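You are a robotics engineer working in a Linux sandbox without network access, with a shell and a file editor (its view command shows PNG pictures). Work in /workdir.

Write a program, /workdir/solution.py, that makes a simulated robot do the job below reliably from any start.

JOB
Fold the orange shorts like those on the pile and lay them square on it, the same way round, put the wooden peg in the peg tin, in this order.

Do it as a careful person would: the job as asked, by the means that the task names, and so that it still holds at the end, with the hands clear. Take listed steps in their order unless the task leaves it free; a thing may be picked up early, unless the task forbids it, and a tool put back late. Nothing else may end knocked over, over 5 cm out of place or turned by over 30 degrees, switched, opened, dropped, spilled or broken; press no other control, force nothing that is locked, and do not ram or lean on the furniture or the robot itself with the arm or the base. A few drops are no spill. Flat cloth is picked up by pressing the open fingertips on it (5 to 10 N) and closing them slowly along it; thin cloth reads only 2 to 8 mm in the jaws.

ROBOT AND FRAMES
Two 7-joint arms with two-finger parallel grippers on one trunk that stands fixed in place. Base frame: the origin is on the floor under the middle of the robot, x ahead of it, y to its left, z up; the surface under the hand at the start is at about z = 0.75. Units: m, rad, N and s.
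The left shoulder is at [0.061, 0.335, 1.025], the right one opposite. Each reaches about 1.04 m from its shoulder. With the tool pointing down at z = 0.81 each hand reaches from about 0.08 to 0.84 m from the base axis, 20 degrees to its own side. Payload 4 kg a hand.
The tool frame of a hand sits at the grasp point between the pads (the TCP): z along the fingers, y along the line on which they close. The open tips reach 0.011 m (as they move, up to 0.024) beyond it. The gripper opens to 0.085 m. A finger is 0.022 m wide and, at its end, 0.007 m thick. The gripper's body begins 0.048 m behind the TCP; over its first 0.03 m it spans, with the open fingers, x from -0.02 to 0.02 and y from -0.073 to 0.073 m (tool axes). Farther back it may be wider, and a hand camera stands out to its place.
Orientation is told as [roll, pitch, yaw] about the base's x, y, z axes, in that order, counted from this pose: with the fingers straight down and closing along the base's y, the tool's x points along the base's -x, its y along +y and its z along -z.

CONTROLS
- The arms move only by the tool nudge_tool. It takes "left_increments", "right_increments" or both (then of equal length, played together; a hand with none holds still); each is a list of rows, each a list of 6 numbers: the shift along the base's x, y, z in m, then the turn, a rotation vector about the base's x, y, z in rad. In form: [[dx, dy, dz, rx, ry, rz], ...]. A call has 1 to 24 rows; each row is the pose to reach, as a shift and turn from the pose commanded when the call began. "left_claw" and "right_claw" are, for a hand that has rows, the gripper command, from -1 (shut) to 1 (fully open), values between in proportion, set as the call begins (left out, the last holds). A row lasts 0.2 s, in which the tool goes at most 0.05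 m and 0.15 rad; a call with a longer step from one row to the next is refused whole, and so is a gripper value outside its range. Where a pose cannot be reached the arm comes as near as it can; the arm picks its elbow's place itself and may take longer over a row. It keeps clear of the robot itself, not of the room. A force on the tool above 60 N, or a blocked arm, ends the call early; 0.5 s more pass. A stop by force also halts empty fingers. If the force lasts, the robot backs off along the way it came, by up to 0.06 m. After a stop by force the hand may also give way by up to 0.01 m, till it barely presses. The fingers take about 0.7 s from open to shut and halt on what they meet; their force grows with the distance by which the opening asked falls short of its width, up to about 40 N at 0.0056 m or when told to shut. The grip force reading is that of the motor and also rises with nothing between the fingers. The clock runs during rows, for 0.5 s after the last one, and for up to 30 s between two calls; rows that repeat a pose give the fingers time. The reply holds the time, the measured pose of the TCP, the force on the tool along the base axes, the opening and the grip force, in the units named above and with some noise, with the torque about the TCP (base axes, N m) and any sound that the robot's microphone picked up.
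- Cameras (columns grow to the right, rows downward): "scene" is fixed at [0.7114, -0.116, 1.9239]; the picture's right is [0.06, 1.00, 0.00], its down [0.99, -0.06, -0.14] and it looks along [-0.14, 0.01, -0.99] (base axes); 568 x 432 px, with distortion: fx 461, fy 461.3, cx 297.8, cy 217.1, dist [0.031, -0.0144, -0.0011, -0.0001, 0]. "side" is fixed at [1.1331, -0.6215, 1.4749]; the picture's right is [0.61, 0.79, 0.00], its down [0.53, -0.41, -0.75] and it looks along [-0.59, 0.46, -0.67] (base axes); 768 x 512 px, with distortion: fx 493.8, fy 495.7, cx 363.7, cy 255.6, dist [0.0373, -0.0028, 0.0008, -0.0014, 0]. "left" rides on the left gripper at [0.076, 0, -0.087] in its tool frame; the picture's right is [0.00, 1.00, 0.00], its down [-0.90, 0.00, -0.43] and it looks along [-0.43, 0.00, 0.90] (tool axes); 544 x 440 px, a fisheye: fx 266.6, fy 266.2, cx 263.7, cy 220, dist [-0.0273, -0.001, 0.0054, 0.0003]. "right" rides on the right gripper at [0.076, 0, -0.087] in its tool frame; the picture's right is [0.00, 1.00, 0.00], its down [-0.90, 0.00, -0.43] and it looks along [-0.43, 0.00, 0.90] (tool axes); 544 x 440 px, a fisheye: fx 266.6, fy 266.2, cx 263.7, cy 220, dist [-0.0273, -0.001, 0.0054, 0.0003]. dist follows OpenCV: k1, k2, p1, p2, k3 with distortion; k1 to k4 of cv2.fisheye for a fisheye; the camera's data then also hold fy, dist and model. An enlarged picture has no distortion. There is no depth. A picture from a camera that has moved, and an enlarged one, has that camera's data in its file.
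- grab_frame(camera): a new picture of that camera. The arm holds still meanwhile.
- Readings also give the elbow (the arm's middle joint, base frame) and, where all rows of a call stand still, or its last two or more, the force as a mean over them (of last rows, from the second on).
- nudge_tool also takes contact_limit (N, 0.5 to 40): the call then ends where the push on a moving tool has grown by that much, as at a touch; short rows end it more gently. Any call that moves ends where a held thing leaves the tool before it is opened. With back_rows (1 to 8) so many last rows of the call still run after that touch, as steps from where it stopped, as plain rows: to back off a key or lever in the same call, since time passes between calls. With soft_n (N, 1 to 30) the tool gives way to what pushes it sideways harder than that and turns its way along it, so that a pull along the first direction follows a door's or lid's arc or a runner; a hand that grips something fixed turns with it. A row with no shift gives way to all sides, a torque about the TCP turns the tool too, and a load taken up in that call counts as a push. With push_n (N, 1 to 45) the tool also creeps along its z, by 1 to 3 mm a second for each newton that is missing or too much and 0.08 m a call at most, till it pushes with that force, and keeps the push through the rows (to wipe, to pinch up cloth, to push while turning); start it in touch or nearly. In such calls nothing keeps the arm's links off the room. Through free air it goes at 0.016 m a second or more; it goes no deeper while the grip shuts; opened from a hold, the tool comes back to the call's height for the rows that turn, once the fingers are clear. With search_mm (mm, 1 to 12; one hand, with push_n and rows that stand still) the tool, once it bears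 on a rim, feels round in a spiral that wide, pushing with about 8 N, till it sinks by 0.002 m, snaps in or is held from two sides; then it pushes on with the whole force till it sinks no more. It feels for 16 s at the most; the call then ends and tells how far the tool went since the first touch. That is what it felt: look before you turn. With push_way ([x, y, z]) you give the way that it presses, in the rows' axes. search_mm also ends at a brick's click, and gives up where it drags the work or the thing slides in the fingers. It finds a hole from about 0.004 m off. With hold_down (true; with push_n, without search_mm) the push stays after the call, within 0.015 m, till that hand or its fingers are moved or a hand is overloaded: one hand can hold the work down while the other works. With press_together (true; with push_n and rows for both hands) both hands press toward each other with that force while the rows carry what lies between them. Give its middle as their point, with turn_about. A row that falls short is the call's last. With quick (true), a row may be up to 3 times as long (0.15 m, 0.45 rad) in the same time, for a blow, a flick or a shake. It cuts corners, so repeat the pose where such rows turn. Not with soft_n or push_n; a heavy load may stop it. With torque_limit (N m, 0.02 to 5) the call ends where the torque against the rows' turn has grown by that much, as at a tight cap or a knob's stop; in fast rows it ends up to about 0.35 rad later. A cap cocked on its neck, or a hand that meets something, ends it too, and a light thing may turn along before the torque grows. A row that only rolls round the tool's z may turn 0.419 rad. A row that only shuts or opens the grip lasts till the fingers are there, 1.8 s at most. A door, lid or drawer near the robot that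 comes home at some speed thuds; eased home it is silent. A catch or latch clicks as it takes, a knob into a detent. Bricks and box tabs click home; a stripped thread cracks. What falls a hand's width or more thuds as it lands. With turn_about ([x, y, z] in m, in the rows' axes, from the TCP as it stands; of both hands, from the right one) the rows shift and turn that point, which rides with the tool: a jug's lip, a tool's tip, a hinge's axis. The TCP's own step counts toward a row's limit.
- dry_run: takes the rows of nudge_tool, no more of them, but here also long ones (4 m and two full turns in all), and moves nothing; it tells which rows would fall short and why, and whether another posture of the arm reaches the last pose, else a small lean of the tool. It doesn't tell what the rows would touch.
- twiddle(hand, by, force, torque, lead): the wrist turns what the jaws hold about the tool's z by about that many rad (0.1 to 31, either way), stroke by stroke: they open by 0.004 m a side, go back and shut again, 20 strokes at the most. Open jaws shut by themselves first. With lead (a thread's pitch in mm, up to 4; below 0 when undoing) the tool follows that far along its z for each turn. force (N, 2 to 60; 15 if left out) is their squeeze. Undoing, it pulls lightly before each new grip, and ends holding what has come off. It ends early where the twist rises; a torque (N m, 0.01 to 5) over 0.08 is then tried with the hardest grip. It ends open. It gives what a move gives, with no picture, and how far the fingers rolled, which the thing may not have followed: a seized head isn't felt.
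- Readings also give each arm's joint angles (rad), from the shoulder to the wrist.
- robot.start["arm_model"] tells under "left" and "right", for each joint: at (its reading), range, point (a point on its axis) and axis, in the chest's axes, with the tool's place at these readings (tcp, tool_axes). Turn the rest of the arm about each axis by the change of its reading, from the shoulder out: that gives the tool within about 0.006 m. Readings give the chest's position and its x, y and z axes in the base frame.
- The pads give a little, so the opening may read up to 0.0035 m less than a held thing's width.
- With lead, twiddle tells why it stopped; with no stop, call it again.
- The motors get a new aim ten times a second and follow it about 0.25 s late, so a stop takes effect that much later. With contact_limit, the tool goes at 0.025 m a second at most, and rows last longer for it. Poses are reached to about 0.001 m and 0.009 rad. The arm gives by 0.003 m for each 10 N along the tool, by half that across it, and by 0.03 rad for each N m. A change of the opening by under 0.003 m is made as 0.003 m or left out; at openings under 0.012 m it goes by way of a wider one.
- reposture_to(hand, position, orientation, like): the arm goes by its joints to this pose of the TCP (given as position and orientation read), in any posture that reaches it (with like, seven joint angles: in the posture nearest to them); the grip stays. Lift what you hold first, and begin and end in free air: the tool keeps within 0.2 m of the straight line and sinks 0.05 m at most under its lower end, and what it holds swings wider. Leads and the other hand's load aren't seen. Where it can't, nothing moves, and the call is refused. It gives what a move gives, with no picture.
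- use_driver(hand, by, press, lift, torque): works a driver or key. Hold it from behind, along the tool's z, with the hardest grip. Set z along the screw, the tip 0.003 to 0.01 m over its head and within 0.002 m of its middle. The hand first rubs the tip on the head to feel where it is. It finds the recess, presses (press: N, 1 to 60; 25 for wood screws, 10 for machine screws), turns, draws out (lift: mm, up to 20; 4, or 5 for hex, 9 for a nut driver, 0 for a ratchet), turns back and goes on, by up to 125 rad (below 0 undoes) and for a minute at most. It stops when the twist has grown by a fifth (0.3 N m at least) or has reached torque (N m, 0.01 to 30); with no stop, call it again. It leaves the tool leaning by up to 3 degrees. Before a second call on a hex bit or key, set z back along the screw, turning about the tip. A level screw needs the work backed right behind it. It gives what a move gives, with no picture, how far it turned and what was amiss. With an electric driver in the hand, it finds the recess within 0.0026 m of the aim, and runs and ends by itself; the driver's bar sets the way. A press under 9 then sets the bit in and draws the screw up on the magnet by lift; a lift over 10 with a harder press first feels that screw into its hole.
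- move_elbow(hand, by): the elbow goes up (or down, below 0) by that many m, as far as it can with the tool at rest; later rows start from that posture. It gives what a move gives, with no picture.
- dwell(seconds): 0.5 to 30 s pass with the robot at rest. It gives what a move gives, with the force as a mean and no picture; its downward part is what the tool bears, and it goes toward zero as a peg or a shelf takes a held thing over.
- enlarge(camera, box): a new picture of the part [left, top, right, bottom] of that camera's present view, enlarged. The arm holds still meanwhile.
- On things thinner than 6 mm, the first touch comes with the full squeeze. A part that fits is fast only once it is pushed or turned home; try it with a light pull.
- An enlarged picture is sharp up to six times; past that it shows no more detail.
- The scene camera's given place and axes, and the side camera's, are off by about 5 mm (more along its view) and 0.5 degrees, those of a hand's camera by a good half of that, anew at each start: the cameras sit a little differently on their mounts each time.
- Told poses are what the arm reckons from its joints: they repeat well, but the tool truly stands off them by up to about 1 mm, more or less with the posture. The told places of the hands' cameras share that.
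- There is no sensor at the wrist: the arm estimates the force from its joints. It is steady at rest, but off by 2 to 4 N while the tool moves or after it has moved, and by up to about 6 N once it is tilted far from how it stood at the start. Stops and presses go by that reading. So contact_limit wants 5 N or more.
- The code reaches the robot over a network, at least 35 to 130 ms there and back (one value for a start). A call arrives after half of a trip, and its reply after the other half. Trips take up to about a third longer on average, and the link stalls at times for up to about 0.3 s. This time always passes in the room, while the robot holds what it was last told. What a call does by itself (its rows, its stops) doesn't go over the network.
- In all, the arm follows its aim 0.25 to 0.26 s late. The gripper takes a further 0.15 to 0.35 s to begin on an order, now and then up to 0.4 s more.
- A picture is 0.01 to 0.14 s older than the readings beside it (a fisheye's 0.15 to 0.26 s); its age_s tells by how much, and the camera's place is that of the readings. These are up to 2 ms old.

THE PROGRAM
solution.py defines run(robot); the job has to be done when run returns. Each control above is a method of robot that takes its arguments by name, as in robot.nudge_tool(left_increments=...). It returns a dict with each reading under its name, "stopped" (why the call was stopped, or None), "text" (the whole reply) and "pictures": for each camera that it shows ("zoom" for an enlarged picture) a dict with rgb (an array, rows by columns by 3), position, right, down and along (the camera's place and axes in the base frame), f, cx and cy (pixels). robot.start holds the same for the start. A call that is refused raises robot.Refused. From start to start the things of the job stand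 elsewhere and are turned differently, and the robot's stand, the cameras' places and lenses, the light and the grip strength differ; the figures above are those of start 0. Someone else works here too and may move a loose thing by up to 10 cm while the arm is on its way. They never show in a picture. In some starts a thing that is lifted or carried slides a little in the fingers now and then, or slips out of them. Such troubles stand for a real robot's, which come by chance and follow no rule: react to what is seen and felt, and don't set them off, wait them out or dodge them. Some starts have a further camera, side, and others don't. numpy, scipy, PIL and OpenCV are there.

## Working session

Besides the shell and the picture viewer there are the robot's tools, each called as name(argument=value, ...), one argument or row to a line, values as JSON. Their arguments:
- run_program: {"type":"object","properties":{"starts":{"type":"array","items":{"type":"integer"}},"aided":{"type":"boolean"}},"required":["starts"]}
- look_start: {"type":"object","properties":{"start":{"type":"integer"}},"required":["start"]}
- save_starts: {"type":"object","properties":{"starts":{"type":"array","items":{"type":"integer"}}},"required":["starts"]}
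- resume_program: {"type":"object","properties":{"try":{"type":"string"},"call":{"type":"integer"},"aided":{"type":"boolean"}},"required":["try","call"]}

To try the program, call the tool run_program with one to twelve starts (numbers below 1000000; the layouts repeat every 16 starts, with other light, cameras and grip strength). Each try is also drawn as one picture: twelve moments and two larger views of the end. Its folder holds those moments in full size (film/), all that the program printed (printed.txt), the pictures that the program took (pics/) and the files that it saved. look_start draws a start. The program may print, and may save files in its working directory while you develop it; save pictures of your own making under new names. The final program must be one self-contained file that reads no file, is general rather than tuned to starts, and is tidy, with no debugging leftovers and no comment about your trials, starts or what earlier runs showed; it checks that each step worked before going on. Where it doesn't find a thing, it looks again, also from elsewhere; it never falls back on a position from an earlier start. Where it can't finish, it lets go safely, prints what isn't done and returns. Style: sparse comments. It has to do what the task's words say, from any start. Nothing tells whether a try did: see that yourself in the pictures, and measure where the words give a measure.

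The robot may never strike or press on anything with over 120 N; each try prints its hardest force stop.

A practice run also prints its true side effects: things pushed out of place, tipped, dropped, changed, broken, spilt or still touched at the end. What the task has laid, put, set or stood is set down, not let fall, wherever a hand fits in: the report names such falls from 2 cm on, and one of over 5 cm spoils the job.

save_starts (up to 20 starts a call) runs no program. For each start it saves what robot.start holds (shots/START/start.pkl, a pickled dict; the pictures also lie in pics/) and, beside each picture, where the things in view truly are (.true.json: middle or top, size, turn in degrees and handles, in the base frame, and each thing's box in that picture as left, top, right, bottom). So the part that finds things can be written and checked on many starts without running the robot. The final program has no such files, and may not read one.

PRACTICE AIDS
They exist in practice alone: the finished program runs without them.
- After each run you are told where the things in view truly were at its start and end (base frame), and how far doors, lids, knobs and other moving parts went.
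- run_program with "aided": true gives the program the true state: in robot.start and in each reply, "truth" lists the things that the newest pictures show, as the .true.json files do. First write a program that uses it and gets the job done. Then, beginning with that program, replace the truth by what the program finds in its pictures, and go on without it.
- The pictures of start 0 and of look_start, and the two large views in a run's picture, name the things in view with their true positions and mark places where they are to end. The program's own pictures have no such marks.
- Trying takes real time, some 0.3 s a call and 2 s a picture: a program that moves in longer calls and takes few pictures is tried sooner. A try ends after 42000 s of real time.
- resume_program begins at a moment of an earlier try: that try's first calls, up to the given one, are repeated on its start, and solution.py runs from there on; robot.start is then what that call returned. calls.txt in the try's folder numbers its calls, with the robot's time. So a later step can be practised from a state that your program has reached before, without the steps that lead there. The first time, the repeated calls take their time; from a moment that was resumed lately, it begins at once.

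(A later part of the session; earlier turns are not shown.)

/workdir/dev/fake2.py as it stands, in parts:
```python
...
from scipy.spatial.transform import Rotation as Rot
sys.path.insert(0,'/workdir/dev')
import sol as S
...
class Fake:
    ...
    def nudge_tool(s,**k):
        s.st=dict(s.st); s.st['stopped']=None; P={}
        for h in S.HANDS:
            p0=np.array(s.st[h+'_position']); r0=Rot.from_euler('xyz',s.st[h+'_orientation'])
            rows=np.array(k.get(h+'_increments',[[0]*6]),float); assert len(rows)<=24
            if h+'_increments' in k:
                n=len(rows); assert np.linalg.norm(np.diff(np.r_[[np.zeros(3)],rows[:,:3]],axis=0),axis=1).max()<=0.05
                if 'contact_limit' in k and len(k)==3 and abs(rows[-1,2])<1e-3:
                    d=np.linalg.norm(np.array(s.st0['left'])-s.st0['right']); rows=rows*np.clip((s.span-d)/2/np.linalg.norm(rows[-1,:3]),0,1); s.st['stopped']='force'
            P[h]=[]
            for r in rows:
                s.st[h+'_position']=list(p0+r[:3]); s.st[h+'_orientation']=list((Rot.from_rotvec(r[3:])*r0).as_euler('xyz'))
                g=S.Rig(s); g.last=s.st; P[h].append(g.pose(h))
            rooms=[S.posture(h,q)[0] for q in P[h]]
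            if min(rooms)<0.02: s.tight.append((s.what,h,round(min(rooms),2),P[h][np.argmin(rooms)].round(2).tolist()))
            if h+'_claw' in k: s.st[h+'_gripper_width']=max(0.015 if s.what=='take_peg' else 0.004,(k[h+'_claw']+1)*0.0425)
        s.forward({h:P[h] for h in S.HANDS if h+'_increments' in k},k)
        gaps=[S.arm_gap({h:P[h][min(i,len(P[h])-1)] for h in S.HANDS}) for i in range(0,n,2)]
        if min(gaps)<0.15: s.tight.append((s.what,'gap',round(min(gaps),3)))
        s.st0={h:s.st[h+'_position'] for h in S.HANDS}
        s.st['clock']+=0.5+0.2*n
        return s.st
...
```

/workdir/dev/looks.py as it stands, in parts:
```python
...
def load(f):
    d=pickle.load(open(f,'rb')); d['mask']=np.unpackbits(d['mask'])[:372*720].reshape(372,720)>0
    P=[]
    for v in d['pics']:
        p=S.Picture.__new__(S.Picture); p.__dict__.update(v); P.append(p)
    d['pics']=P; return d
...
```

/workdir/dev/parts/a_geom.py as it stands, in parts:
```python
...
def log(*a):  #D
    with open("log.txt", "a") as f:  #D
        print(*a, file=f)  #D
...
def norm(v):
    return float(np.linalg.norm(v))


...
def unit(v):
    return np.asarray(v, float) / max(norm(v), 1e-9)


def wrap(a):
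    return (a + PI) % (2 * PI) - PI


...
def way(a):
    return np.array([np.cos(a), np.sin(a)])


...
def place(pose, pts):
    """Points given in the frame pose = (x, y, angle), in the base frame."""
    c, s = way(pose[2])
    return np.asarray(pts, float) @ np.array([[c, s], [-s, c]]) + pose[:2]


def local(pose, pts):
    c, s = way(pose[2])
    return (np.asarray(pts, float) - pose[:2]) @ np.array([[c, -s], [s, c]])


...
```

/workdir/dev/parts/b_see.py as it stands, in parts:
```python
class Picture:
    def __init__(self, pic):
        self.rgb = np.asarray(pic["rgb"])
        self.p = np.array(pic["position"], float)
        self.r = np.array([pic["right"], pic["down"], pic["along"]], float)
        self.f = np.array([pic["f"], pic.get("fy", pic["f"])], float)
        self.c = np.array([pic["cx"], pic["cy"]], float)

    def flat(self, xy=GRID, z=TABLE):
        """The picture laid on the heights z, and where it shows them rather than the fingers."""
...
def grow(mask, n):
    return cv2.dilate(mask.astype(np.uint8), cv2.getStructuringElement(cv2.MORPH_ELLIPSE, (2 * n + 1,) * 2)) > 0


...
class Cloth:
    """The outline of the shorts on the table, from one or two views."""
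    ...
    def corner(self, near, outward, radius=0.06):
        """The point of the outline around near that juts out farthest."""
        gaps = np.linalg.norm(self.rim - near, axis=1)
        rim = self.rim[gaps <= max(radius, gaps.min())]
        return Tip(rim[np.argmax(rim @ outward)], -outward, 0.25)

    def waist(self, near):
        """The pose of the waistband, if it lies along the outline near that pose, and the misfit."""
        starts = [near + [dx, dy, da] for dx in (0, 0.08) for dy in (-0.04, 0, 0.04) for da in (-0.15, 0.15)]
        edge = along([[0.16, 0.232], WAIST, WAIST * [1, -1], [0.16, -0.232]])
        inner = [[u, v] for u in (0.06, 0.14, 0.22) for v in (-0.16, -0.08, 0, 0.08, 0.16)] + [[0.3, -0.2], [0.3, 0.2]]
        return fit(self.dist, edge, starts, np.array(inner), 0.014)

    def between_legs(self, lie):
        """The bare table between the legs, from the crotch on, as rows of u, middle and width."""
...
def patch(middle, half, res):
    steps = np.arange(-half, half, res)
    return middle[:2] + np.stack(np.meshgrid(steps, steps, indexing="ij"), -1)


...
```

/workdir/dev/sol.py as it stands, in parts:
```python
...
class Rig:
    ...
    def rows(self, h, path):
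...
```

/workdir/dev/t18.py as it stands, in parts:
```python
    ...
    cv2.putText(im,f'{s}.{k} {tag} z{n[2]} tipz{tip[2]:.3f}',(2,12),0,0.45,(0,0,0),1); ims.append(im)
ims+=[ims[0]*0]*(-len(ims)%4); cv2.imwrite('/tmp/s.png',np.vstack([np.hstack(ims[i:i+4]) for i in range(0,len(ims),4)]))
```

```bash
cd /workdir; ls runs/017_start39/pics | wc -l; ls runs/017_start39/pics | grep png | sed -n 95,135p | tr '\n' ' '; awk 'NR>=112 && NR<=126' runs/017_start39/calls.txt | cut -c1-150; sed -n '1,/ACT pile/p' runs/017_start36/log.txt | cut -c1-200 | grep -v -E "^(MATCH|HALF)" | sed -n 1,75p
```

```text
192
350_zoom.png 351_zoom.png 112 232.6 s nudge_tool
113 238.8 s nudge_tool
114 240.2 s nudge_tool
115 242.7 s nudge_tool
116 247.1 s nudge_tool
117 247.2 s enlarge
118 250.0 s nudge_tool
119 250.1 s enlarge
120 250.3 s grab_frame
121 253.1 s nudge_tool
122 253.2 s enlarge
123 253.4 s enlarge
124 253.7 s enlarge
125 253.8 s enlarge
126 258.3 s nudge_tool
VARIANT 36 {'peel': 0, 'least': 2, 'pat': True, 'looks': 25}
  repose 7s t9.3 l 0.450 0.550 1.120 w85.2 F1 q-0.7,0.3 r 0.375 -0.019 1.110 w85.2 F1 q0.8,0.3
  repose 5s t15.8 l 0.450 0.550 1.120 w85.2 F1 q-0.7,0.3 r 0.450 -0.550 1.120 w85.2 F2 q-0.8,0.3
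  n5  2s t18.2 l 0.450 0.550 1.120 w85.2 F2 q-0.7,0.3 r 0.403 -0.351 1.205 w85.2 F2 q-0.5,0.0
PILE [ 0.408 -0.141 -0.011] 0.04
  n5  1s t20.0 l 0.403 0.350 1.205 w85.2 F1 q-0.5,0.0 r 0.450 -0.551 1.121 w85.2 F2 q-0.8,0.3
PEG [0.572 0.423 0.245] [35, 32]
  n1  1s t22.1 l 0.404 0.351 1.205 w85.2 F2 q-0.5,0.0 r 0.450 -0.548 1.120 w85.2 F4 q-0.7,0.3
TIN [0.394 0.442 2.034]
  n9  2s t25.6 l 0.543 0.481 1.156 w85.2 F1 q-0.6,0.5 r 0.592 -0.183 1.156 w85.2 F2 q0.4,0.6
  n20  3s t31.4 l 0.566 0.357 1.154 w85.2 F1 q-0.0,0.5 r 0.612 -0.307 1.155 w85.2 F3 q-0.1,0.6
ALIGN {'left': array([-0.00218145, -0.00329792]), 'right': array([-0.00382334, -0.0009904 ])}
SITE [0.325 0.105 0.087] cost 0.00205
SITE2 [ 0.66   0.425 -2.356] cost 0.00020
  n11  3s t34.9 l 0.530 0.182 1.260 w85.2 F1 q0.2,0.3 r 0.530 -0.099 1.260 w85.2 F2 q0.6,0.4
LOOK 1 area 0.044 ([[0.592, 0.006, 0.751], [0.575, 0.135, 0.751], [0.457, 0.147, 0.752], [0.441, -0.004, 0.753]], [0.512, 0.103, 0.752], 0.18, 0.859)
ACT strip
  at right [ 0.5  -0.05  0.77  4.03  0.    0.  ] 0.045
  n15  12s t39.3 l 0.450 0.550 1.120 w85.2 F1 q-0.6,0.3 r 0.503 -0.047 0.822 w45.2 F2 q0.5,0.8
  n2 c 46s t41.9 l 0.450 0.550 1.120 w85.2 F1 q-0.6,0.3 r 0.504 -0.047 0.784 w45.2 F4 q0.5,0.8 stopped in row 2 (right hand): the force on the tool changed by as much as was asked; the commanded pose 
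  n1 p 15s t42.7 l 0.450 0.550 1.120 w85.2 F1 q-0.6,0.3 r 0.504 -0.047 0.784 w45.2 F5 q0.5,0.8
  n2 p 58s t45.6 l 0.450 0.550 1.120 w85.2 F1 q-0.6,0.3 r 0.505 -0.048 0.783 w8.0 F6 q0.5,0.8
HELD 8.0
  n19  77s t50.0 l 0.450 0.550 1.120 w85.2 F1 q-0.6,0.3 r 0.519 0.110 1.468 w4.8 F3 q0.7,0.3
  n13  65s t54.0 l 0.450 0.550 1.120 w85.2 F1 q-0.6,0.3 r 0.812 -0.014 1.175 w4.8 F5 q0.4,0.7
  n13  51s t57.3 l 0.450 0.550 1.120 w85.2 F1 q-0.6,0.3 r 0.815 -0.409 0.801 w4.4 F2 q-0.1,1.2
  n1  31s t59.3 l 0.450 0.550 1.120 w85.2 F1 q-0.6,0.3 r 0.815 -0.410 0.800 w40.4 F4 q-0.1,1.2
  n5  22s t60.9 l 0.450 0.550 1.120 w85.2 F1 q-0.6,0.3 r 0.807 -0.409 0.908 w40.4 F3 q-0.1,1.0
  n13  4s t64.3 l 0.529 0.181 1.260 w85.2 F1 q0.2,0.3 r 0.529 -0.098 1.261 w84.8 F1 q0.5,0.4
LOOK 2 area 0.048 ([[0.739, -0.271, 0.751], [0.805, -0.191, 0.779], [0.914, -0.198, 0.769], [0.779, -0.147, 0.76]], [0.892, -0.195, 0.76], 0.18, 0.838)
ACT strip
  at right [ 0.78 -0.18  0.77  2.51  0.12 -0.09] 0.045
  n16  6s t69.4 l 0.450 0.551 1.119 w85.2 F1 q-0.6,0.3 r 0.783 -0.178 0.825 w44.8 F3 q0.3,1.2
  n2 c 34s t72.4 l 0.450 0.551 1.119 w85.2 F1 q-0.6,0.3 r 0.782 -0.177 0.775 w44.8 F2 q0.3,1.3 stopped in row 2 (right hand): the force on the tool changed by as much as was asked; the commanded pose 
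  n1 p 15s t73.4 l 0.450 0.551 1.119 w85.2 F1 q-0.6,0.3 r 0.783 -0.177 0.774 w44.8 F4 q0.3,1.3
  n2 p 50s t76.0 l 0.450 0.551 1.119 w85.2 F1 q-0.6,0.3 r 0.785 -0.176 0.777 w5.6 F8 q0.3,1.3
HELD 5.6
  n22  84s t81.1 l 0.450 0.551 1.119 w85.2 F1 q-0.6,0.3 r 0.517 0.108 1.463 w4.4 F5 q0.7,0.3
  n13  45s t84.3 l 0.450 0.551 1.119 w85.2 F1 q-0.6,0.3 r 0.812 -0.013 1.175 w4.4 F3 q0.3,0.8
  n13  64s t87.9 l 0.450 0.551 1.119 w85.2 F1 q-0.6,0.3 r 0.816 -0.411 0.799 w4.4 F2 q-0.1,1.2
  n1  18s t89.1 l 0.450 0.551 1.119 w85.2 F1 q-0.6,0.3 r 0.816 -0.411 0.800 w40.4 F3 q-0.1,1.2
  n5  22s t90.7 l 0.450 0.551 1.119 w85.2 F1 q-0.6,0.3 r 0.807 -0.409 0.909 w40.4 F2 q-0.1,1.1
  n13  3s t94.0 l 0.530 0.181 1.260 w85.2 F1 q0.2,0.3 r 0.530 -0.098 1.260 w85.2 F2 q0.5,0.4
LOOK 3 area 0.095 ([[0.832, -0.062, 0.751], [0.854, 0.13, 0.751], [0.699, -0.111, 0.755], [0.799, -0.422, 0.772]], [0.768, -0.285, 0.769], 0.38, 0.794)
PAIR gap 0.540 [0.86 0.16] [ 0.81 -0.44] [ 0.85   0.134  0.774  2.439  0.305 -0.258] [ 0.809 -0.404  0.773  3.367  0.146  0.034]
ACT ends
  n16  3s t99.1 l 0.850 0.135 0.815 w45.2 F1 q0.1,1.3 r 0.809 -0.404 0.813 w45.2 F2 q-0.1,1.2
  n1 c 33s t101.6 l 0.851 0.134 0.776 w45.6 F3 q0.1,1.3 r 0.810 -0.405 0.775 w45.6 F6 q-0.1,1.3
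  n1 p 16s t102.4 l 0.851 0.133 0.776 w45.6 F4 q0.1,1.3 r 0.810 -0.405 0.776 w45.6 F6 q-0.1,1.3
  n2 p 122s t108.2 l 0.854 0.132 0.778 w4.8 F8 q0.1,1.3 r 0.811 -0.405 0.779 w6.8 F6 q-0.1,1.3
HELD 4.8 6.8
  n15  51s t112.0 l 0.678 0.374 1.321 w4.4 F2 q-0.2,0.4 r 0.679 -0.163 1.323 w5.6 F4 q0.2,0.5
  n5 c 32s t114.6 l 0.679 0.409 1.322 w4.4 F4 q-0.3,0.4 r 0.678 -0.199 1.323 w5.6 F3 q0.1,0.4 stopped in row 3 (left hand): the force on the tool changed by as much as was asked; the commanded pose no
SPAN 0.607 from 0.537 True
  n6  24s t116.6 l 0.459 0.374 1.240 w4.4 F2 q-0.4,0.2 r 0.460 -0.163 1.241 w5.6 F2 q0.3,0.3
  n21  79s t121.5 l 0.900 0.372 0.790 w4.4 F0 q-0.1,1.3 r 0.900 -0.162 0.790 w5.6 F3 q0.2,1.3
  n1  20s t123.0 l 0.900 0.372 0.790 w40.0 F1 q-0.1,1.3 r 0.900 -0.162 0.790 w40.4 F2 q0.2,1.3
  n5  16s t124.8 l 0.878 0.370 0.894 w40.4 F1 q-0.1,1.1 r 0.878 -0.167 0.895 w40.4 F2 q0.2,1.1
  n12  2s t127.8 l 0.529 0.182 1.260 w85.2 F1 q0.2,0.3 r 0.529 -0.098 1.260 w85.2 F4 q0.6,0.4
LOOK 4 area 0.143 ([[0.493, -0.053, 0.763], [0.924, 0.379, 0.752], [0.671, 0.017, 0.764], [0.904, -0.18, 0.782]], [0.824, -0.102, 0.756], 0.58, 0.799)
WAIST [ 0.577  0.118 -0.455] misfit 0.49 0
PAIR gap 0.383 [0.95 0.38] [ 0.5  -0.06] [0.913 0.366 0.774 3.397 0.484 0.126] [ 0.523 -0.051  0.772  3.383  0.     0.   ]
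ACT ends
  n16  7s t132.7 l 0.914 0.366 0.815 w45.2 F1 q-0.0,1.3 r 0.523 -0.052 0.811 w45.2 F2 q0.5,0.8
  n1 c 32s t135.2 l 0.913 0.366 0.776 w45.2 F3 q-0.0,1.3 r 0.523 -0.051 0.775 w45.2 F3 q0.5,0.8 stopped in row 1 (right hand): the force on the tool changed by as much as was asked; the commanded pose
  n1 p 9s t136.1 l 0.915 0.366 0.776 w45.2 F4 q-0.0,1.3 r 0.524 -0.051 0.774 w45.2 F5 q0.5,0.8
  n2 p 87s t141.9 l 0.919 0.367 0.778 w4.4 F8 q-0.0,1.3 r 0.524 -0.051 0.776 w3.2 F7 q0.5,0.8
HELD 4.4 3.2
  n16  57s t145.7 l 0.678 0.394 1.319 w4.0 F3 q-0.1,0.4 r 0.679 -0.183 1.326 w2.8 F2 q0.2,0.5
  n4 c 39s t148.9 l 0.679 0.445 1.321 w4.0 F2 q-0.3,0.4 r 0.679 -0.234 1.327 w2.8 F3 q0.0,0.4 stopped in row 4 (right hand): the force on the tool changed by as much as was asked; the commanded pose n
SPAN 0.679 from 0.577 True
  n6  22s t150.7 l 0.459 0.402 1.240 w4.0 F3 q-0.2,0.2 r 0.459 -0.193 1.241 w2.8 F3 q0.2,0.3
  n21  67s t155.7 l 0.900 0.401 0.791 w4.0 F1 q-0.1,1.3 r 0.900 -0.191 0.790 w2.8 F2 q0.1,1.3
  n1  24s t157.2 l 0.900 0.401 0.791 w40.0 F1 q-0.1,1.3 r 0.901 -0.190 0.789 w39.6 F3 q0.1,1.3
  n5  22s t158.8 l 0.878 0.399 0.895 w40.0 F2 q-0.1,1.1 r 0.878 -0.194 0.894 w39.6 F4 q0.1,1.1
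```

```bash
cd /workdir; cat > /tmp/t.py <<'E'
import sys,glob; sys.path.insert(0,'/workdir/dev')
import numpy as np,cv2,looks,sol as S
import json
ims=[]
for f in sorted(glob.glob('/workdir/runs/017_start36/film/*.png'))[:8]:
    im=cv2.imread(f); im=cv2.resize(im,(400,int(400*im.shape[0]/im.shape[1]))); cv2.putText(im,f.split('/')[-1],(2,14),0,0.5,(255,255,0),2); ims.append(im)
cv2.imwrite('/tmp/s.png',np.vstack([np.hstack(ims[i:i+4]) for i in range(0,len(ims),4)]))
E
python3 /tmp/t.py
```

```text
(no output)
```

View /tmp/s.png

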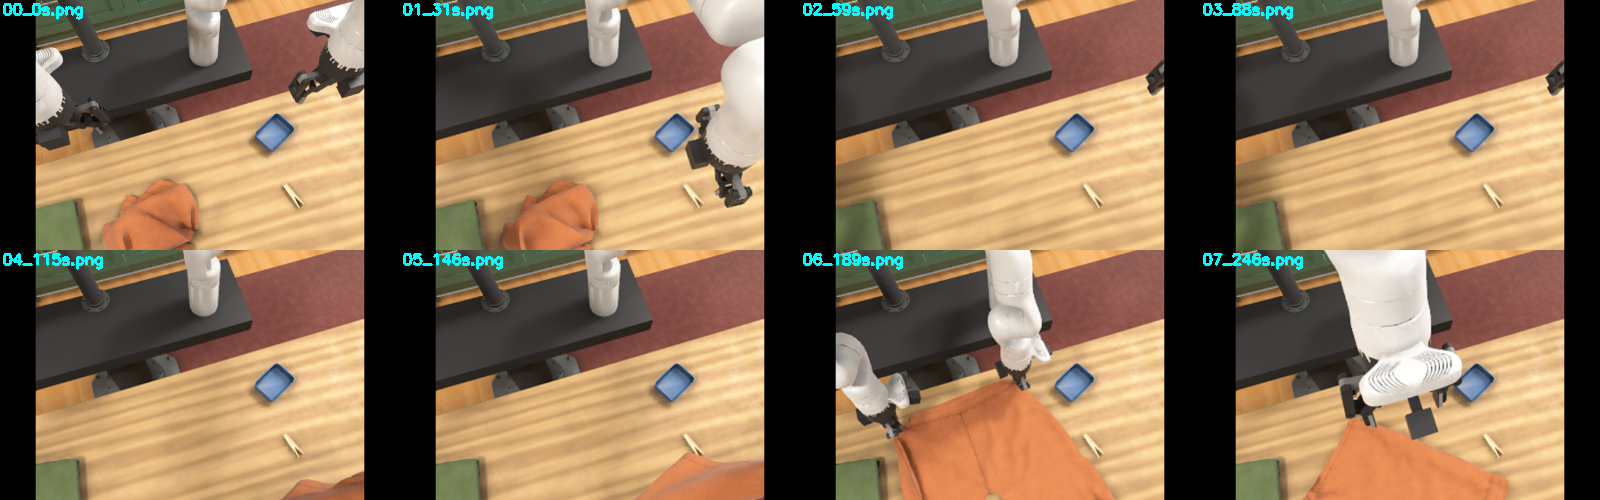

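```bash
cd /workdir; cat > /tmp/t.py <<'E'
import sys,glob; sys.path.insert(0,'/workdir/dev')
import numpy as np,cv2,looks,sol as S
ims=[]
for k in (2,3,4,5):
    d=looks.load('/workdir/runs/017_start36/look%02d.pkl'%k); c=np.array([0.65,-0.2]); res=0.002
    xy=S.patch(c,0.36,res); im=np.ascontiguousarray(d['pics'][1].flat(xy,0.782)[0][...,::-1])
    px=lambda q:(int((q[1]-c[1])/res+180),int((q[0]-c[0])/res+180))
    cv2.polylines(im,[np.array([px(q) for q in S.place(d['pile'],S.FOLDED)])],True,(255,255,255),1); cv2.putText(im,str(k),(2,14),0,0.5,(255,255,0),2); ims.append(im)
cv2.imwrite('/tmp/s.png',np.hstack(ims))
E
python3 /tmp/t.py; grep -il -E "moved|someone" runs/01[5-7]*/printed.txt | head
```

```text
(no output)
```

View /tmp/s.png

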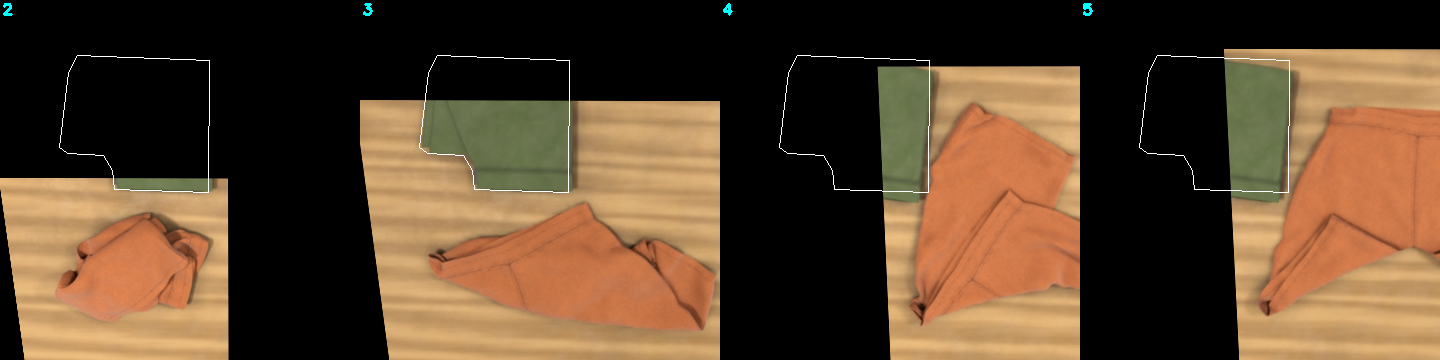

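```bash
cd /workdir; cat > /tmp/t.py <<'E'
import sys,glob,re; sys.path.insert(0,'/workdir/dev')
import numpy as np,sol as S
for f in sorted(glob.glob('/workdir/runs/017_start*/log.txt')):
    L=open(f).read().split('\n'); on=False; out=[]
    for l in L:
        if l.startswith('PILE'): pile=np.array(re.findall(r'-?\d+\.\d*',l)[:3],float)
        if re.match(r'LOOK \d+ pile',l): on=True
        if on and l.startswith('  at'): v=np.array(re.findall(r'-?\d+\.\d*',l),float); s='%s u%.0f v%.0f yaw %.1f gap %.0f'%(l.split()[1][0],*1000*S.local(pile,v[:2]),S.wrap(v[3]-pile[2]),1000*v[-1])
        if on and l.startswith('  n2 p'): z=l.split()[10:13]
        if on and l.startswith('HELD'):
            out.append(s+' z'+z[-1]+' '+l)
            if float(l.split()[1])>=1: on=False
    print(f.split('/')[-2],*out,sep='\n     ')
E
python3 /tmp/t.py; for s in 29 32 33 35 36 42; do echo "== $s"; grep -E "^(WAIST|ACT (waist|wipe|halve)|LOOK [0-9]+ area)" runs/017_start$s/log.txt | cut -c1-125 | sed -E 's/^LOOK ([0-9]+) area ([0-9.]+).*/L\1 \2/; s/array//g; s/WAIST \[[^]]*\]//' | tr '\n' ' ' | sed 's/ACT \([a-z]*\) /\1\n/g' | sed -E 's/.*(L[0-9]+ [0-9.]+ +misfit)/\1/' | cut -c1-120; done
```

```text
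017_start27
     r u168 v-270 yaw 2.0 gap 28 z0.476 HELD 0.0
     r u160 v-250 yaw 2.2 gap 45 z0.475 HELD 2.8
017_start29
     r u181 v-268 yaw 2.4 gap 28 z0.494 HELD 0.8
     r u162 v-256 yaw 2.5 gap 45 z0.475 HELD 4.4
017_start32
     r u154 v-331 yaw 1.5 gap 45 z0.502 HELD 0.0
     r u134 v-332 yaw 1.5 gap 45 z0.483 HELD 0.0
     r u162 v-271 yaw 1.8 gap 45 z0.508 HELD 6.4
017_start33
     r u162 v-270 yaw 2.2 gap 28 z0.560 HELD 2.5
     r u233 v-190 yaw 2.4 gap 28 z0.600 HELD 4.0
017_start35
     r u139 v-329 yaw 1.7 gap 28 z0.425 HELD 0.0
     r u79 v-330 yaw 1.7 gap 45 z0.369 HELD 0.0
     r u139 v-279 yaw 1.7 gap 45 z0.425 HELD 9.7
     r u140 v-280 yaw 1.6 gap 28 z0.431 HELD 3.2
017_start36
     r u174 v-263 yaw 2.4 gap 45 z0.570 HELD 3.2
017_start37
     r u185 v-266 yaw 2.4 gap 28 z0.477 HELD 0.0
     r u165 v-257 yaw 2.4 gap 45 z0.456 HELD 4.0
017_start38
     r u162 v-258 yaw 2.4 gap 45 z0.605 HELD 2.8
     r u162 v-258 yaw 2.2 gap 45 z0.601 HELD 9.2
017_start39
     r u190 v-262 yaw 2.4 gap 28 z0.637 HELD 0.8
     r u169 v-255 yaw 2.4 gap 45 z0.619 HELD 2.4
017_start40
     r u169 v-274 yaw 1.9 gap 45 z0.567 HELD 2.9
017_start41
     r u158 v-276 yaw 1.9 gap 28 z0.565 HELD 2.8
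017_start42
     r u166 v-265 yaw 2.1 gap 45 z0.475 HELD 4.6
== 29
L4 0.167  misfit 0.04 (([ 0.28 , -0.001,  0.012]), ([0.305, 0.041, 0.168])) waist
L5 0.205  misfit 0.06 (([ 0.28 , -0.008,  0.014]), ([ 0.455, -0.013,  0.096])) wipe
L6 0.201  misfit 0.12 (([0.445, 0.014, 0.01 ]), ([ 0.455, -0.028,  0.102])) waist
L7 0.204  misfit 0.09 (([ 0.275, -0.005,  0.008]), ([0.45 , 0.001, 0.108])) wipe
L8 0.202  misfit 0.09 (([ 0.405, -0.02 ,  0.006]), ([0.455, 0.046, 0.162])) waist
L9 0.202  misfit 0.09 (([ 0.275, -0.008,  0.014]), ([ 0.45 , -0.007,  0.1  ])) wipe
L10 0.200  misfit 0.12 (([0.38 , 0.011, 0.004]), ([ 0.45 , -0.019,  0.092])) halve
L16 0.166  misfit 0.16 (([0.29 , 0.005, 0.032]), ([0.34 , 0.024, 0.206])) waist
L17 0.219  misfit 0.09 (([0.28 , 0.   , 0.006]), ([0.45 , 0.01 , 0.114])) wipe
L18 0.213  misfit 0.10 (([ 0.33 , -0.007,  0.004]), ([0.455, 0.05 , 0.174])) halve
L19 0.117 
== 32
L4 0.170  misfit 0.10 (([ 0.285, -0.007,  0.02 ]), ([0.315, 0.029, 0.188])) waist
L5 0.231  misfit 0.11 (([0.29 , 0.   , 0.014]), ([0.465, 0.008, 0.102])) wipe
L6 0.225  misfit 0.08 (([0.4  , 0.009, 0.004]), ([0.47 , 0.003, 0.216])) waist
L7 0.228  misfit 0.14 (([0.285, 0.002, 0.01 ]), ([0.46 , 0.011, 0.104])) wipe
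L8 0.224  misfit 0.08 (([ 0.385, -0.011,  0.008]), ([0.46 , 0.031, 0.108])) halve
L16 0.177  misfit 0.12 (([ 0.29 , -0.01 ,  0.026]), ([ 0.335, -0.024,  0.23 ])) waist
L17 0.227  misfit 0.14 (([ 0.285, -0.002,  0.01 ]), ([0.46 , 0.001, 0.116])) wipe
L18 0.221  misfit 0.10 (([0.4  , 0.012, 0.01 ]), ([ 0.46 , -0.029,  0.128])) waist
L19 0.227  misfit 0.17 (([0.28 , 0.006, 0.014]), ([0.45 , 0.015, 0.096])) wipe
L20 0.224  misfit 0.09 (([ 0.38 , -0.009,  0.004]), ([ 0.45 , -0.009,  0.032])) halve
L21 0.118 
== 33
L5 0.175  misfit 0.10 (([ 0.29 , -0.006,  0.026]), ([ 0.34 , -0.011,  0.248])) waist
L6 0.220  misfit 0.09 (([ 0.28 , -0.01 ,  0.014]), ([ 0.455, -0.019,  0.128])) wipe
L7 0.217  misfit 0.05 (([0.4  , 0.014, 0.002]), ([ 0.46 , -0.001,  0.26 ])) waist
L8 0.212  misfit 0.07 (([ 0.28 , -0.009,  0.008]), ([ 0.455, -0.011,  0.12 ])) wipe
L9 0.207  misfit 0.12 (([0.39 , 0.009, 0.004]), ([ 0.455, -0.036,  0.122])) halve
L15 0.175  misfit 0.12 (([ 0.29 , -0.001,  0.016]), ([ 0.345, -0.001,  0.256])) waist
L16 0.221  misfit 0.11 (([ 0.28 , -0.01 ,  0.002]), ([ 0.455, -0.011,  0.132])) wipe
L17 0.215  misfit 0.10 (([0.385, 0.009, 0.004]), ([ 0.455, -0.031,  0.128])) halve
L26 0.179  misfit 0.10 (([0.29 , 0.012, 0.018]), ([0.345, 0.009, 0.256])) waist
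== 35
L4 0.180  misfit 0.10 (([ 0.295, -0.009,  0.02 ]), ([ 0.35, -0.01,  0.25])) waist
L5 0.217  misfit 0.14 (([ 0.28 , -0.004,  0.002]), ([0.455, 0.   , 0.122])) wipe
L6 0.209  misfit 0.05 (([0.385, 0.011, 0.004]), ([0.46 , 0.017, 0.216])) halve
L14 0.177  misfit 0.10 (([ 0.29 , -0.013,  0.012]), ([ 0.34 , -0.014,  0.238])) waist
L15 0.210  misfit 0.09 (([ 0.285, -0.006,  0.014]), ([ 0.455, -0.006,  0.126])) wipe
L16 0.205  misfit 0.10 (([0.4  , 0.014, 0.006]), ([ 0.455, -0.003,  0.076])) waist
L17 0.211  misfit 0.09 (([ 0.28 , -0.004,  0.006]), ([ 0.455, -0.002,  0.11 ])) wipe
L18 0.205  misfit 0.10 (([0.395, 0.011, 0.004]), ([0.45 , 0.016, 0.026])) halve
L26 0.144  misfit 0.47 0 
== 36
L5 0.176  misfit 0.09 (([ 0.29 , -0.001,  0.024]), ([ 0.345, -0.001,  0.26 ])) waist
L6 0.202  misfit 0.11 (([ 0.28 , -0.014,  0.01 ]), ([ 0.455, -0.018,  0.122])) wipe
L7 0.196  misfit 0.21 (([0.385, 0.021, 0.004]), ([ 0.455, -0.026,  0.126])) halve
L12 0.178  misfit 0.13 (([ 0.285, -0.011,  0.016]), ([0.345, 0.004, 0.258])) waist
L13 0.220  misfit 0.14 (([ 0.285, -0.008,  0.018]), ([ 0.455, -0.004,  0.138])) wipe
L14 0.214  misfit 0.13 (([0.44 , 0.015, 0.008]), ([0.455, 0.007, 0.152])) waist
L15 0.219  misfit 0.13 (([ 0.28 , -0.008,  0.002]), ([ 0.455, -0.007,  0.124])) wipe
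L16 0.213  misfit 0.14 (([0.43 , 0.013, 0.004]), ([ 0.455, -0.002,  0.158])) waist
L17 0.220  misfit 0.14 (([ 0.28 , -0.01 ,  0.002]), ([ 0.455, -0.008,  0.122])) wipe
L18 0.215  misfit 0.12 (([0.39 , 0.015, 0.004]), ([ 0.455, -0.013,  0.14 ])) halve
L19 0.119 
== 42
L7 0.147  misfit 0.16 (([ 0.275, -0.01 ,  0.03 ]), ([0.285, 0.031, 0.148])) waist
L8 0.220  misfit 0.10 (([ 0.285, -0.003,  0.012]), ([ 0.46 , -0.004,  0.114])) wipe
L9 0.214  misfit 0.09 (([0.405, 0.013, 0.004]), ([ 0.46 , -0.032,  0.122])) waist
L10 0.222  misfit 0.10 (([0.29 , 0.003, 0.016]), ([0.465, 0.008, 0.114])) wipe
L11 0.218  misfit 0.04 (([ 0.39 , -0.019,  0.004]), ([ 0.465, -0.015,  0.04 ])) halve
L16 0.167  misfit 0.11 (([ 0.285, -0.006,  0.03 ]), ([0.315, 0.021, 0.22 ])) waist
L17 0.225  misfit 0.14 (([0.285, 0.   , 0.018]), ([ 0.46 , -0.007,  0.12 ])) wipe
L18 0.220  misfit 0.08 (([0.395, 0.017, 0.004]), ([ 0.46 , -0.034,  0.126])) halve
L19 0.118 
```

```bash
cd /workdir; python3 dev/looks.py 260 6 1 18 017_start40; cp /tmp/s.png /tmp/s1.png; python3 dev/looks.py 260 6 21 26 017_start35 017_start33; python3 -c "
import cv2,numpy as np; cv2.imwrite('/tmp/s.png',np.vstack([cv2.imread('/tmp/s1.png'),cv2.imread('/tmp/s.png')]))"
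```

```text
(no output)
```

View /tmp/s.png

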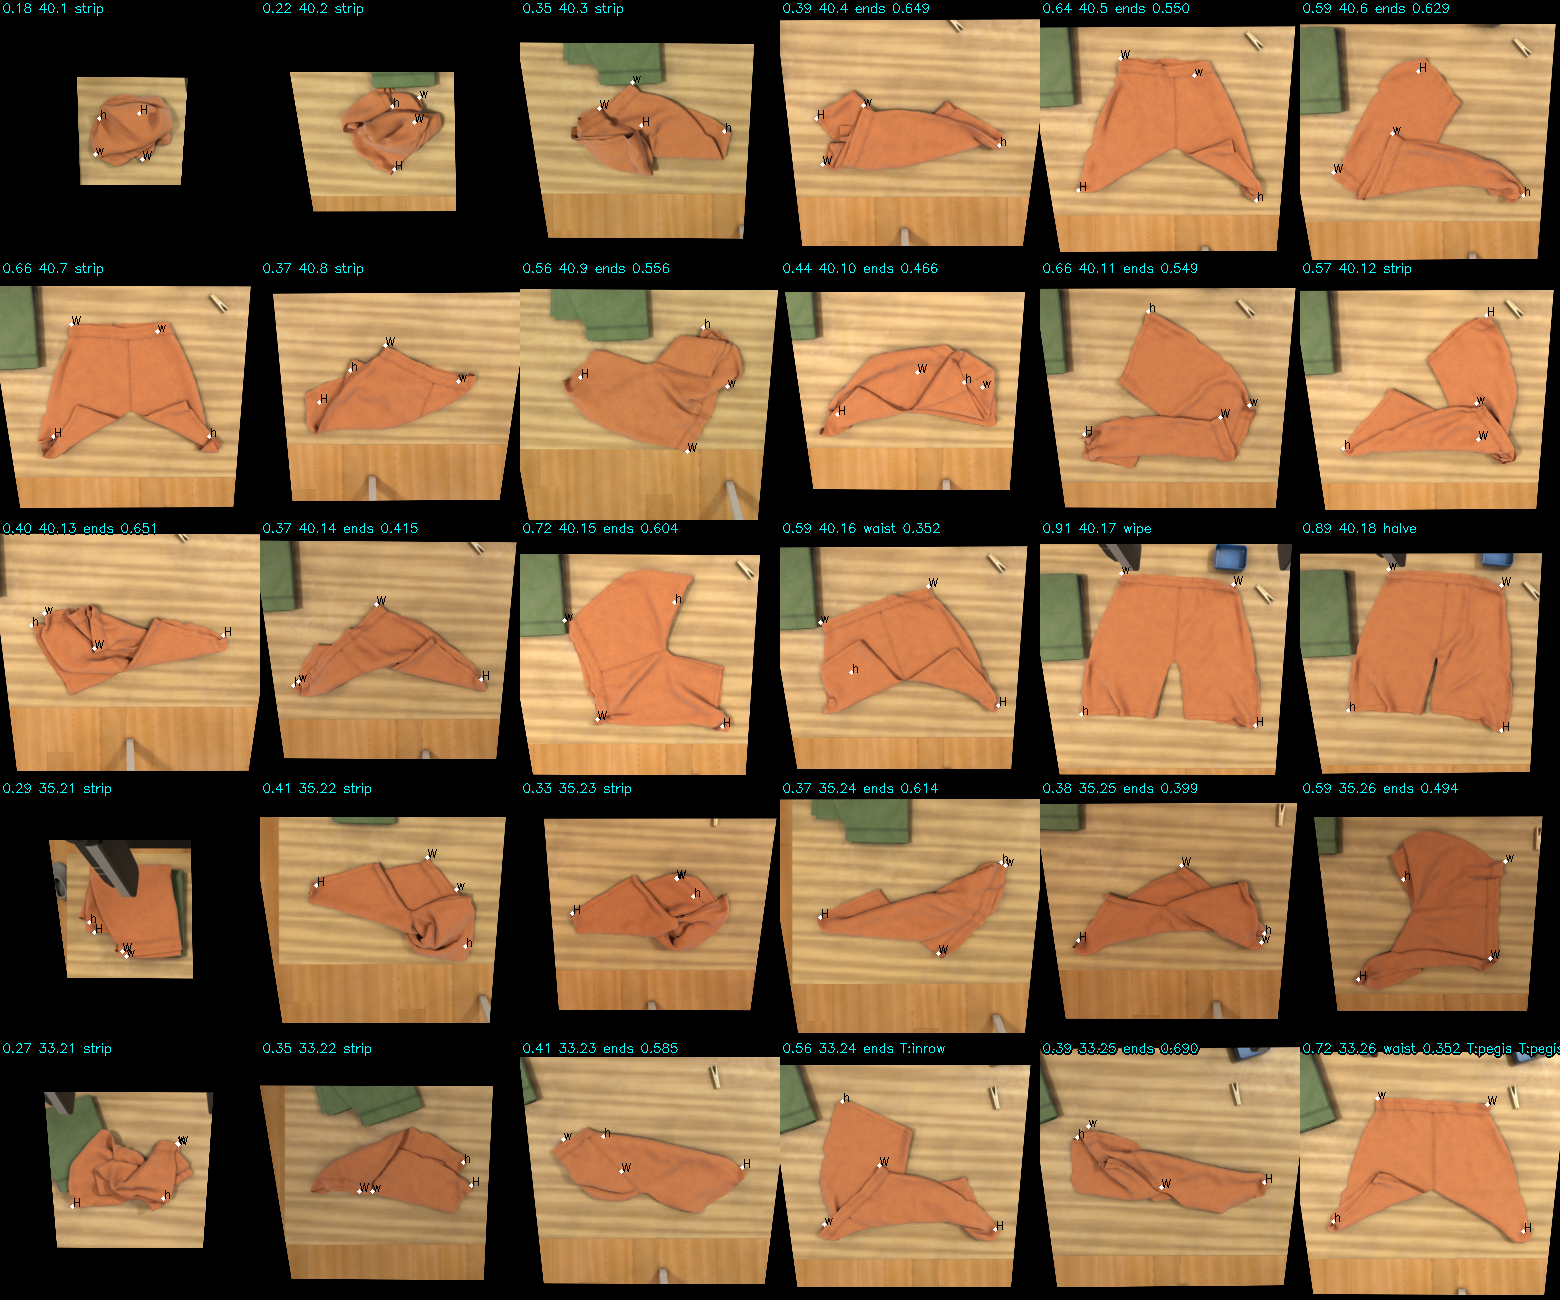

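```bash
cd /workdir; cat > /tmp/t.py <<'E'
import sys,glob,pickle; sys.path.insert(0,'/workdir/dev')
import numpy as np,cv2,looks,sol as S
np.set_printoptions(linewidth=200,suppress=True,precision=3)
R=[]
for f in sorted(glob.glob('/workdir/runs/01[567]_start*/look*.pkl')):
    d=looks.load(f)
    if 'site' not in d or d['moves'][-1] not in ('ends','strip') or d['mask'].sum()*S.RES**2<0.12 or not d['truth']: continue
    c=S.Cloth([p.flat(z=S.TABLE+0.003) for p in d['pics']],S.grow(d['mask'],16))
    lie,m=min((c.waist(n) for n in (d['site'],np.array([0.47,d['site'][1],0]))),key=lambda f:f[1]); rows=c.between_legs(lie)
    u,v=S.way(lie[2]),S.way(lie[2]+S.PI/2)
    cs=np.array([c.corner(S.place(lie,S.WAIST*[1,s]),S.unit(s*v-u)).p for s in (1,-1)])
    T=np.array(d['truth']['own_corners'])[2:,:2]; e=min(np.linalg.norm(cs-T,axis=1).max(),np.linalg.norm(cs-T[::-1],axis=1).max())
    R.append((m,rows[0,0] if len(rows) else 0,e,c.area,S.norm(cs[0]-cs[1]),f.split('/')[-2]+'.'+f[-6:-4]))
for r in sorted(R):
    if r[0]>0.15 and (r[0]<0.45 or r[2]<0.08): print('m %.2f crotch %.3f err %.3f area %.3f w %.3f %s'%r, 'GOOD' if r[2]<0.06 else '')
print(len(R),sum(r[0]<=0.15 for r in R),[r for r in R if r[0]<=0.15 and (r[2]>0.06 or not 0.25<=r[1]<=0.34)])
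E
python3 /tmp/t.py
```

```text
m 0.15 crotch 0.295 err 0.009 area 0.176 w 0.343 017_start39.14 GOOD
m 0.16 crotch 0.290 err 0.008 area 0.166 w 0.378 017_start29.16 GOOD
m 0.16 crotch 0.275 err 0.006 area 0.147 w 0.369 017_start42.07 GOOD
m 0.19 crotch 0.285 err 0.011 area 0.156 w 0.346 015_start13.10 GOOD
m 0.21 crotch 0.295 err 0.008 area 0.174 w 0.333 017_start39.13 GOOD
m 0.22 crotch 0.265 err 0.017 area 0.141 w 0.375 015_start23.09 GOOD
m 0.23 crotch 0.290 err 0.005 area 0.166 w 0.345 015_start12.13 GOOD
m 0.29 crotch 0.285 err 0.049 area 0.163 w 0.320 017_start40.07 GOOD
m 0.29 crotch 0.000 err 0.338 area 0.177 w 0.333 017_start40.15 
m 0.34 crotch 0.270 err 0.177 area 0.158 w 0.344 015_start13.05 
m 0.35 crotch 0.285 err 0.072 area 0.160 w 0.314 017_start40.05 
m 0.36 crotch 0.000 err 0.413 area 0.162 w 0.430 017_start40.11 
m 0.36 crotch 0.270 err 0.015 area 0.142 w 0.352 015_start13.07 GOOD
m 0.36 crotch 0.000 err 0.316 area 0.176 w 0.325 015_start23.08 
m 0.37 crotch 0.000 err 0.229 area 0.134 w 0.455 016_start26.08 
m 0.37 crotch 0.000 err 0.415 area 0.133 w 0.430 015_start15.08 
m 0.40 crotch 0.000 err 0.279 area 0.130 w 0.438 017_start33.14 
m 0.40 crotch 0.000 err 0.344 area 0.133 w 0.442 017_start39.12 
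m 0.40 crotch 0.000 err 0.405 area 0.185 w 0.406 017_start42.06 
m 0.42 crotch 0.285 err 0.188 area 0.136 w 0.321 015_start18.13 
m 0.43 crotch 0.000 err 0.367 area 0.135 w 0.412 015_start22.04 
m 0.45 crotch 0.000 err 0.366 area 0.139 w 0.386 015_start17.04 
m 0.45 crotch 0.000 err 0.431 area 0.150 w 0.419 017_start32.15 
112 53 [(0.11202294379472733, 0, np.float64(0.0032015621187164185), np.float64(0.1358375), 0.37304490346337665, '015_start19.04'), (0.08134713768959045, 0, np.float64(0.00206155281280894), np.float64(0.13880625000000002), 0.3749166574053493, '015_start19.05'), (0.07578759640455246, 0, np.float64(0.002549509756796449), np.float64(0.14119375), 0.37430769428372695, '015_start19.06')]
```

```bash
cd /workdir; python3 - <<'E'
import pickle,glob,numpy as np
from scipy.spatial.transform import Rotation as R
seen={}
for f in sorted(glob.glob('shots/*/start.pkl')):
    d=pickle.load(open(f,'rb'))
    for h in ('left','right'):
        p=d['pictures'][h]; A=R.from_euler('xyz',d[h+'_orientation']).as_matrix()@np.diag([-1,1,-1])
        key=(np.asarray(p['rgb']).shape,round(p['f'],1),round(p['cx'],1),round(p['cy'],1),p.get('model'),tuple(np.round(p['dist'],3)),tuple(((np.array(p['position'])-d[h+'_position'])@A).round(3)+0),tuple((np.array(p['along'])@A).round(2)+0))
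        seen.setdefault(str(key).replace('np.float64',''),[]).append(f.split('/')[1]+h[0])
for k,v in seen.items(): print(k,len(v),v[:4])
print(list(p.keys()))
E
ls shots | wc -l; ls shots | tr '\n' ' '
```

```text
((440, 544, 3), 266.6, 263.7, 220.0, 'fisheye', ((-0.027), (-0.001), (0.005), (0.0)), ((0.076), (0.0), (-0.086)), ((-0.43), (0.0), (0.9))) 9 ['0l', '0r', '14l', '14r']
((440, 544, 3), 266.6, 263.7, 220.0, 'fisheye', ((-0.027), (-0.001), (0.005), (0.0)), ((0.077), (0.001), (-0.086)), ((-0.43), (0.0), (0.9))) 3 ['1l', '10l', '15l']
((440, 544, 3), 266.6, 263.7, 220.0, 'fisheye', ((-0.027), (-0.001), (0.005), (0.0)), ((0.077), (0.0), (-0.085)), ((-0.43), (0.0), (0.9))) 1 ['1r']
((440, 544, 3), 266.6, 263.7, 220.0, 'fisheye', ((-0.027), (-0.001), (0.005), (0.0)), ((0.077), (0.0), (-0.086)), ((-0.43), (0.0), (0.9))) 5 ['10r', '12l', '12r', '13r']
((440, 544, 3), 266.6, 263.7, 220.0, 'fisheye', ((-0.027), (-0.001), (0.005), (0.0)), ((0.076), (0.001), (-0.085)), ((-0.43), (0.0), (0.9))) 2 ['11l', '4l']
((440, 544, 3), 266.6, 263.7, 220.0, 'fisheye', ((-0.027), (-0.001), (0.005), (0.0)), ((0.077), (0.001), (-0.085)), ((-0.43), (0.0), (0.9))) 2 ['11r', '13l']
((440, 544, 3), 266.6, 263.7, 220.0, 'fisheye', ((-0.027), (-0.001), (0.005), (0.0)), ((0.076), (0.0), (-0.083)), ((-0.43), (0.0), (0.9))) 1 ['15r']
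((440, 544, 3), 266.6, 263.7, 220.0, 'fisheye', ((-0.027), (-0.001), (0.005), (0.0)), ((0.075), (0.0), (-0.085)), ((-0.43), (0.0), (0.9))) 1 ['2l']
((440, 544, 3), 266.6, 263.7, 220.0, 'fisheye', ((-0.027), (-0.001), (0.005), (0.0)), ((0.076), (-0.001), (-0.086)), ((-0.43), (0.0), (0.9))) 5 ['3l', '7r', '8l', '9l']
((440, 544, 3), 266.6, 263.7, 220.0, 'fisheye', ((-0.027), (-0.001), (0.005), (0.0)), ((0.076), (-0.001), (-0.085)), ((-0.43), (0.0), (0.9))) 1 ['6l']
((440, 544, 3), 266.6, 263.7, 220.0, 'fisheye', ((-0.027), (-0.001), (0.005), (0.0)), ((0.076), (0.0), (-0.085)), ((-0.43), (0.0), (0.9))) 1 ['6r']
((440, 544, 3), 266.6, 263.7, 220.0, 'fisheye', ((-0.027), (-0.001), (0.005), (0.0)), ((0.077), (-0.001), (-0.086)), ((-0.43), (0.0), (0.9))) 1 ['7l']
['position', 'right', 'down', 'along', 'f', 'cx', 'cy', 'fy', 'dist', 'model', 'age_s', 'rgb']
16
0 1 10 11 12 13 14 15 2 3 4 5 6 7 8 9 
```

save_starts(
  starts=[5000,5001,5002,5003,5004,5005,5006,5007,5008,5009,5010,5011,5012,5013,5014,5015,5016,5017,5018,5019],
)

```text
shots/5000: start.pkl, pics/000_scene.true.json, pics/000_right.true.json, pics/000_left.true.json, pics/000_side.true.json
shots/5001: start.pkl, pics/000_scene.true.json, pics/000_right.true.json, pics/000_left.true.json, pics/000_side.true.json
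shots/5002: start.pkl, pics/000_scene.true.json, pics/000_right.true.json, pics/000_left.true.json, pics/000_side.true.json
shots/5003: start.pkl, pics/000_scene.true.json, pics/000_right.true.json, pics/000_left.true.json, pics/000_side.true.json
shots/5004: start.pkl, pics/000_scene.true.json, pics/000_right.true.json, pics/000_left.true.json, pics/000_side.true.json
shots/5005: start.pkl, pics/000_scene.true.json, pics/000_right.true.json, pics/000_left.true.json, pics/000_side.true.json
shots/5006: start.pkl, pics/000_scene.true.json, pics/000_right.true.json, pics/000_left.true.json, pics/000_side.true.json
shots/5007: start.pkl, pics/000_scene.true.json, pics/000_right.true.json, pics/000_left.true.json, pics/000_side.true.json
shots/5008: start.pkl, pics/000_scene.true.json, pics/000_right.true.json, pics/000_left.true.json, pics/000_side.true.json
shots/5009: start.pkl, pics/000_scene.true.json, pics/000_right.true.json, pics/000_left.true.json, pics/000_side.true.json
shots/5010: start.pkl, pics/000_scene.true.json, pics/000_right.true.json, pics/000_left.true.json, pics/000_side.true.json
shots/5011: start.pkl, pics/000_scene.true.json, pics/000_right.true.json, pics/000_left.true.json, pics/000_side.true.json
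shots/5012: start.pkl, pics/000_scene.true.json, pics/000_right.true.json, pics/000_left.true.json, pics/000_side.true.json
shots/5013: start.pkl, pics/000_scene.true.json, pics/000_right.true.json, pics/000_left.true.json, pics/000_side.true.json
shots/5014: start.pkl, pics/000_scene.true.json, pics/000_right.true.json, pics/000_left.true.json, pics/000_side.true.json
shots/5015: start.pkl, pics/000_scene.true.json, pics/000_right.true.json, pics/000_left.true.json, pics/000_side.true.json
shots/5016: start.pkl, pics/000_scene.true.json, pics/000_right.true.json, pics/000_left.true.json, pics/000_side.true.json
shots/5017: start.pkl, pics/000_scene.true.json, pics/000_right.true.json, pics/000_left.true.json, pics/000_side.true.json
shots/5018: start.pkl, pics/000_scene.true.json, pics/000_right.true.json, pics/000_left.true.json, pics/000_side.true.json
shots/5019: start.pkl, pics/000_scene.true.json, pics/000_right.true.json, pics/000_left.true.json, pics/000_side.true.json
```

save_starts(
  starts=[5020,5021,5022,5023,5024,5025,5026,5027,5028,5029,5030,5031,5032,5033,5034,5035,5036,5037,5038,5039],
)

```text
shots/5020: start.pkl, pics/000_scene.true.json, pics/000_right.true.json, pics/000_left.true.json, pics/000_side.true.json
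shots/5021: start.pkl, pics/000_scene.true.json, pics/000_right.true.json, pics/000_left.true.json, pics/000_side.true.json
shots/5022: start.pkl, pics/000_scene.true.json, pics/000_right.true.json, pics/000_left.true.json, pics/000_side.true.json
shots/5023: start.pkl, pics/000_scene.true.json, pics/000_right.true.json, pics/000_left.true.json, pics/000_side.true.json
shots/5024: start.pkl, pics/000_scene.true.json, pics/000_right.true.json, pics/000_left.true.json, pics/000_side.true.json
shots/5025: start.pkl, pics/000_scene.true.json, pics/000_right.true.json, pics/000_left.true.json, pics/000_side.true.json
shots/5026: start.pkl, pics/000_scene.true.json, pics/000_right.true.json, pics/000_left.true.json, pics/000_side.true.json
shots/5027: start.pkl, pics/000_scene.true.json, pics/000_right.true.json, pics/000_left.true.json, pics/000_side.true.json
shots/5028: start.pkl, pics/000_scene.true.json, pics/000_right.true.json, pics/000_left.true.json, pics/000_side.true.json
shots/5029: start.pkl, pics/000_scene.true.json, pics/000_right.true.json, pics/000_left.true.json, pics/000_side.true.json
shots/5030: start.pkl, pics/000_scene.true.json, pics/000_right.true.json, pics/000_left.true.json, pics/000_side.true.json
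shots/5031: start.pkl, pics/000_scene.true.json, pics/000_right.true.json, pics/000_left.true.json, pics/000_side.true.json
shots/5032: start.pkl, pics/000_scene.true.json, pics/000_right.true.json, pics/000_left.true.json, pics/000_side.true.json
shots/5033: start.pkl, pics/000_scene.true.json, pics/000_right.true.json, pics/000_left.true.json, pics/000_side.true.json
shots/5034: start.pkl, pics/000_scene.true.json, pics/000_right.true.json, pics/000_left.true.json, pics/000_side.true.json
shots/5035: start.pkl, pics/000_scene.true.json, pics/000_right.true.json, pics/000_left.true.json, pics/000_side.true.json
shots/5036: start.pkl, pics/000_scene.true.json, pics/000_right.true.json, pics/000_left.true.json, pics/000_side.true.json
shots/5037: start.pkl, pics/000_scene.true.json, pics/000_right.true.json, pics/000_left.true.json, pics/000_side.true.json
shots/5038: start.pkl, pics/000_scene.true.json, pics/000_right.true.json, pics/000_left.true.json, pics/000_side.true.json
shots/5039: start.pkl, pics/000_scene.true.json, pics/000_right.true.json, pics/000_left.true.json, pics/000_side.true.json
```

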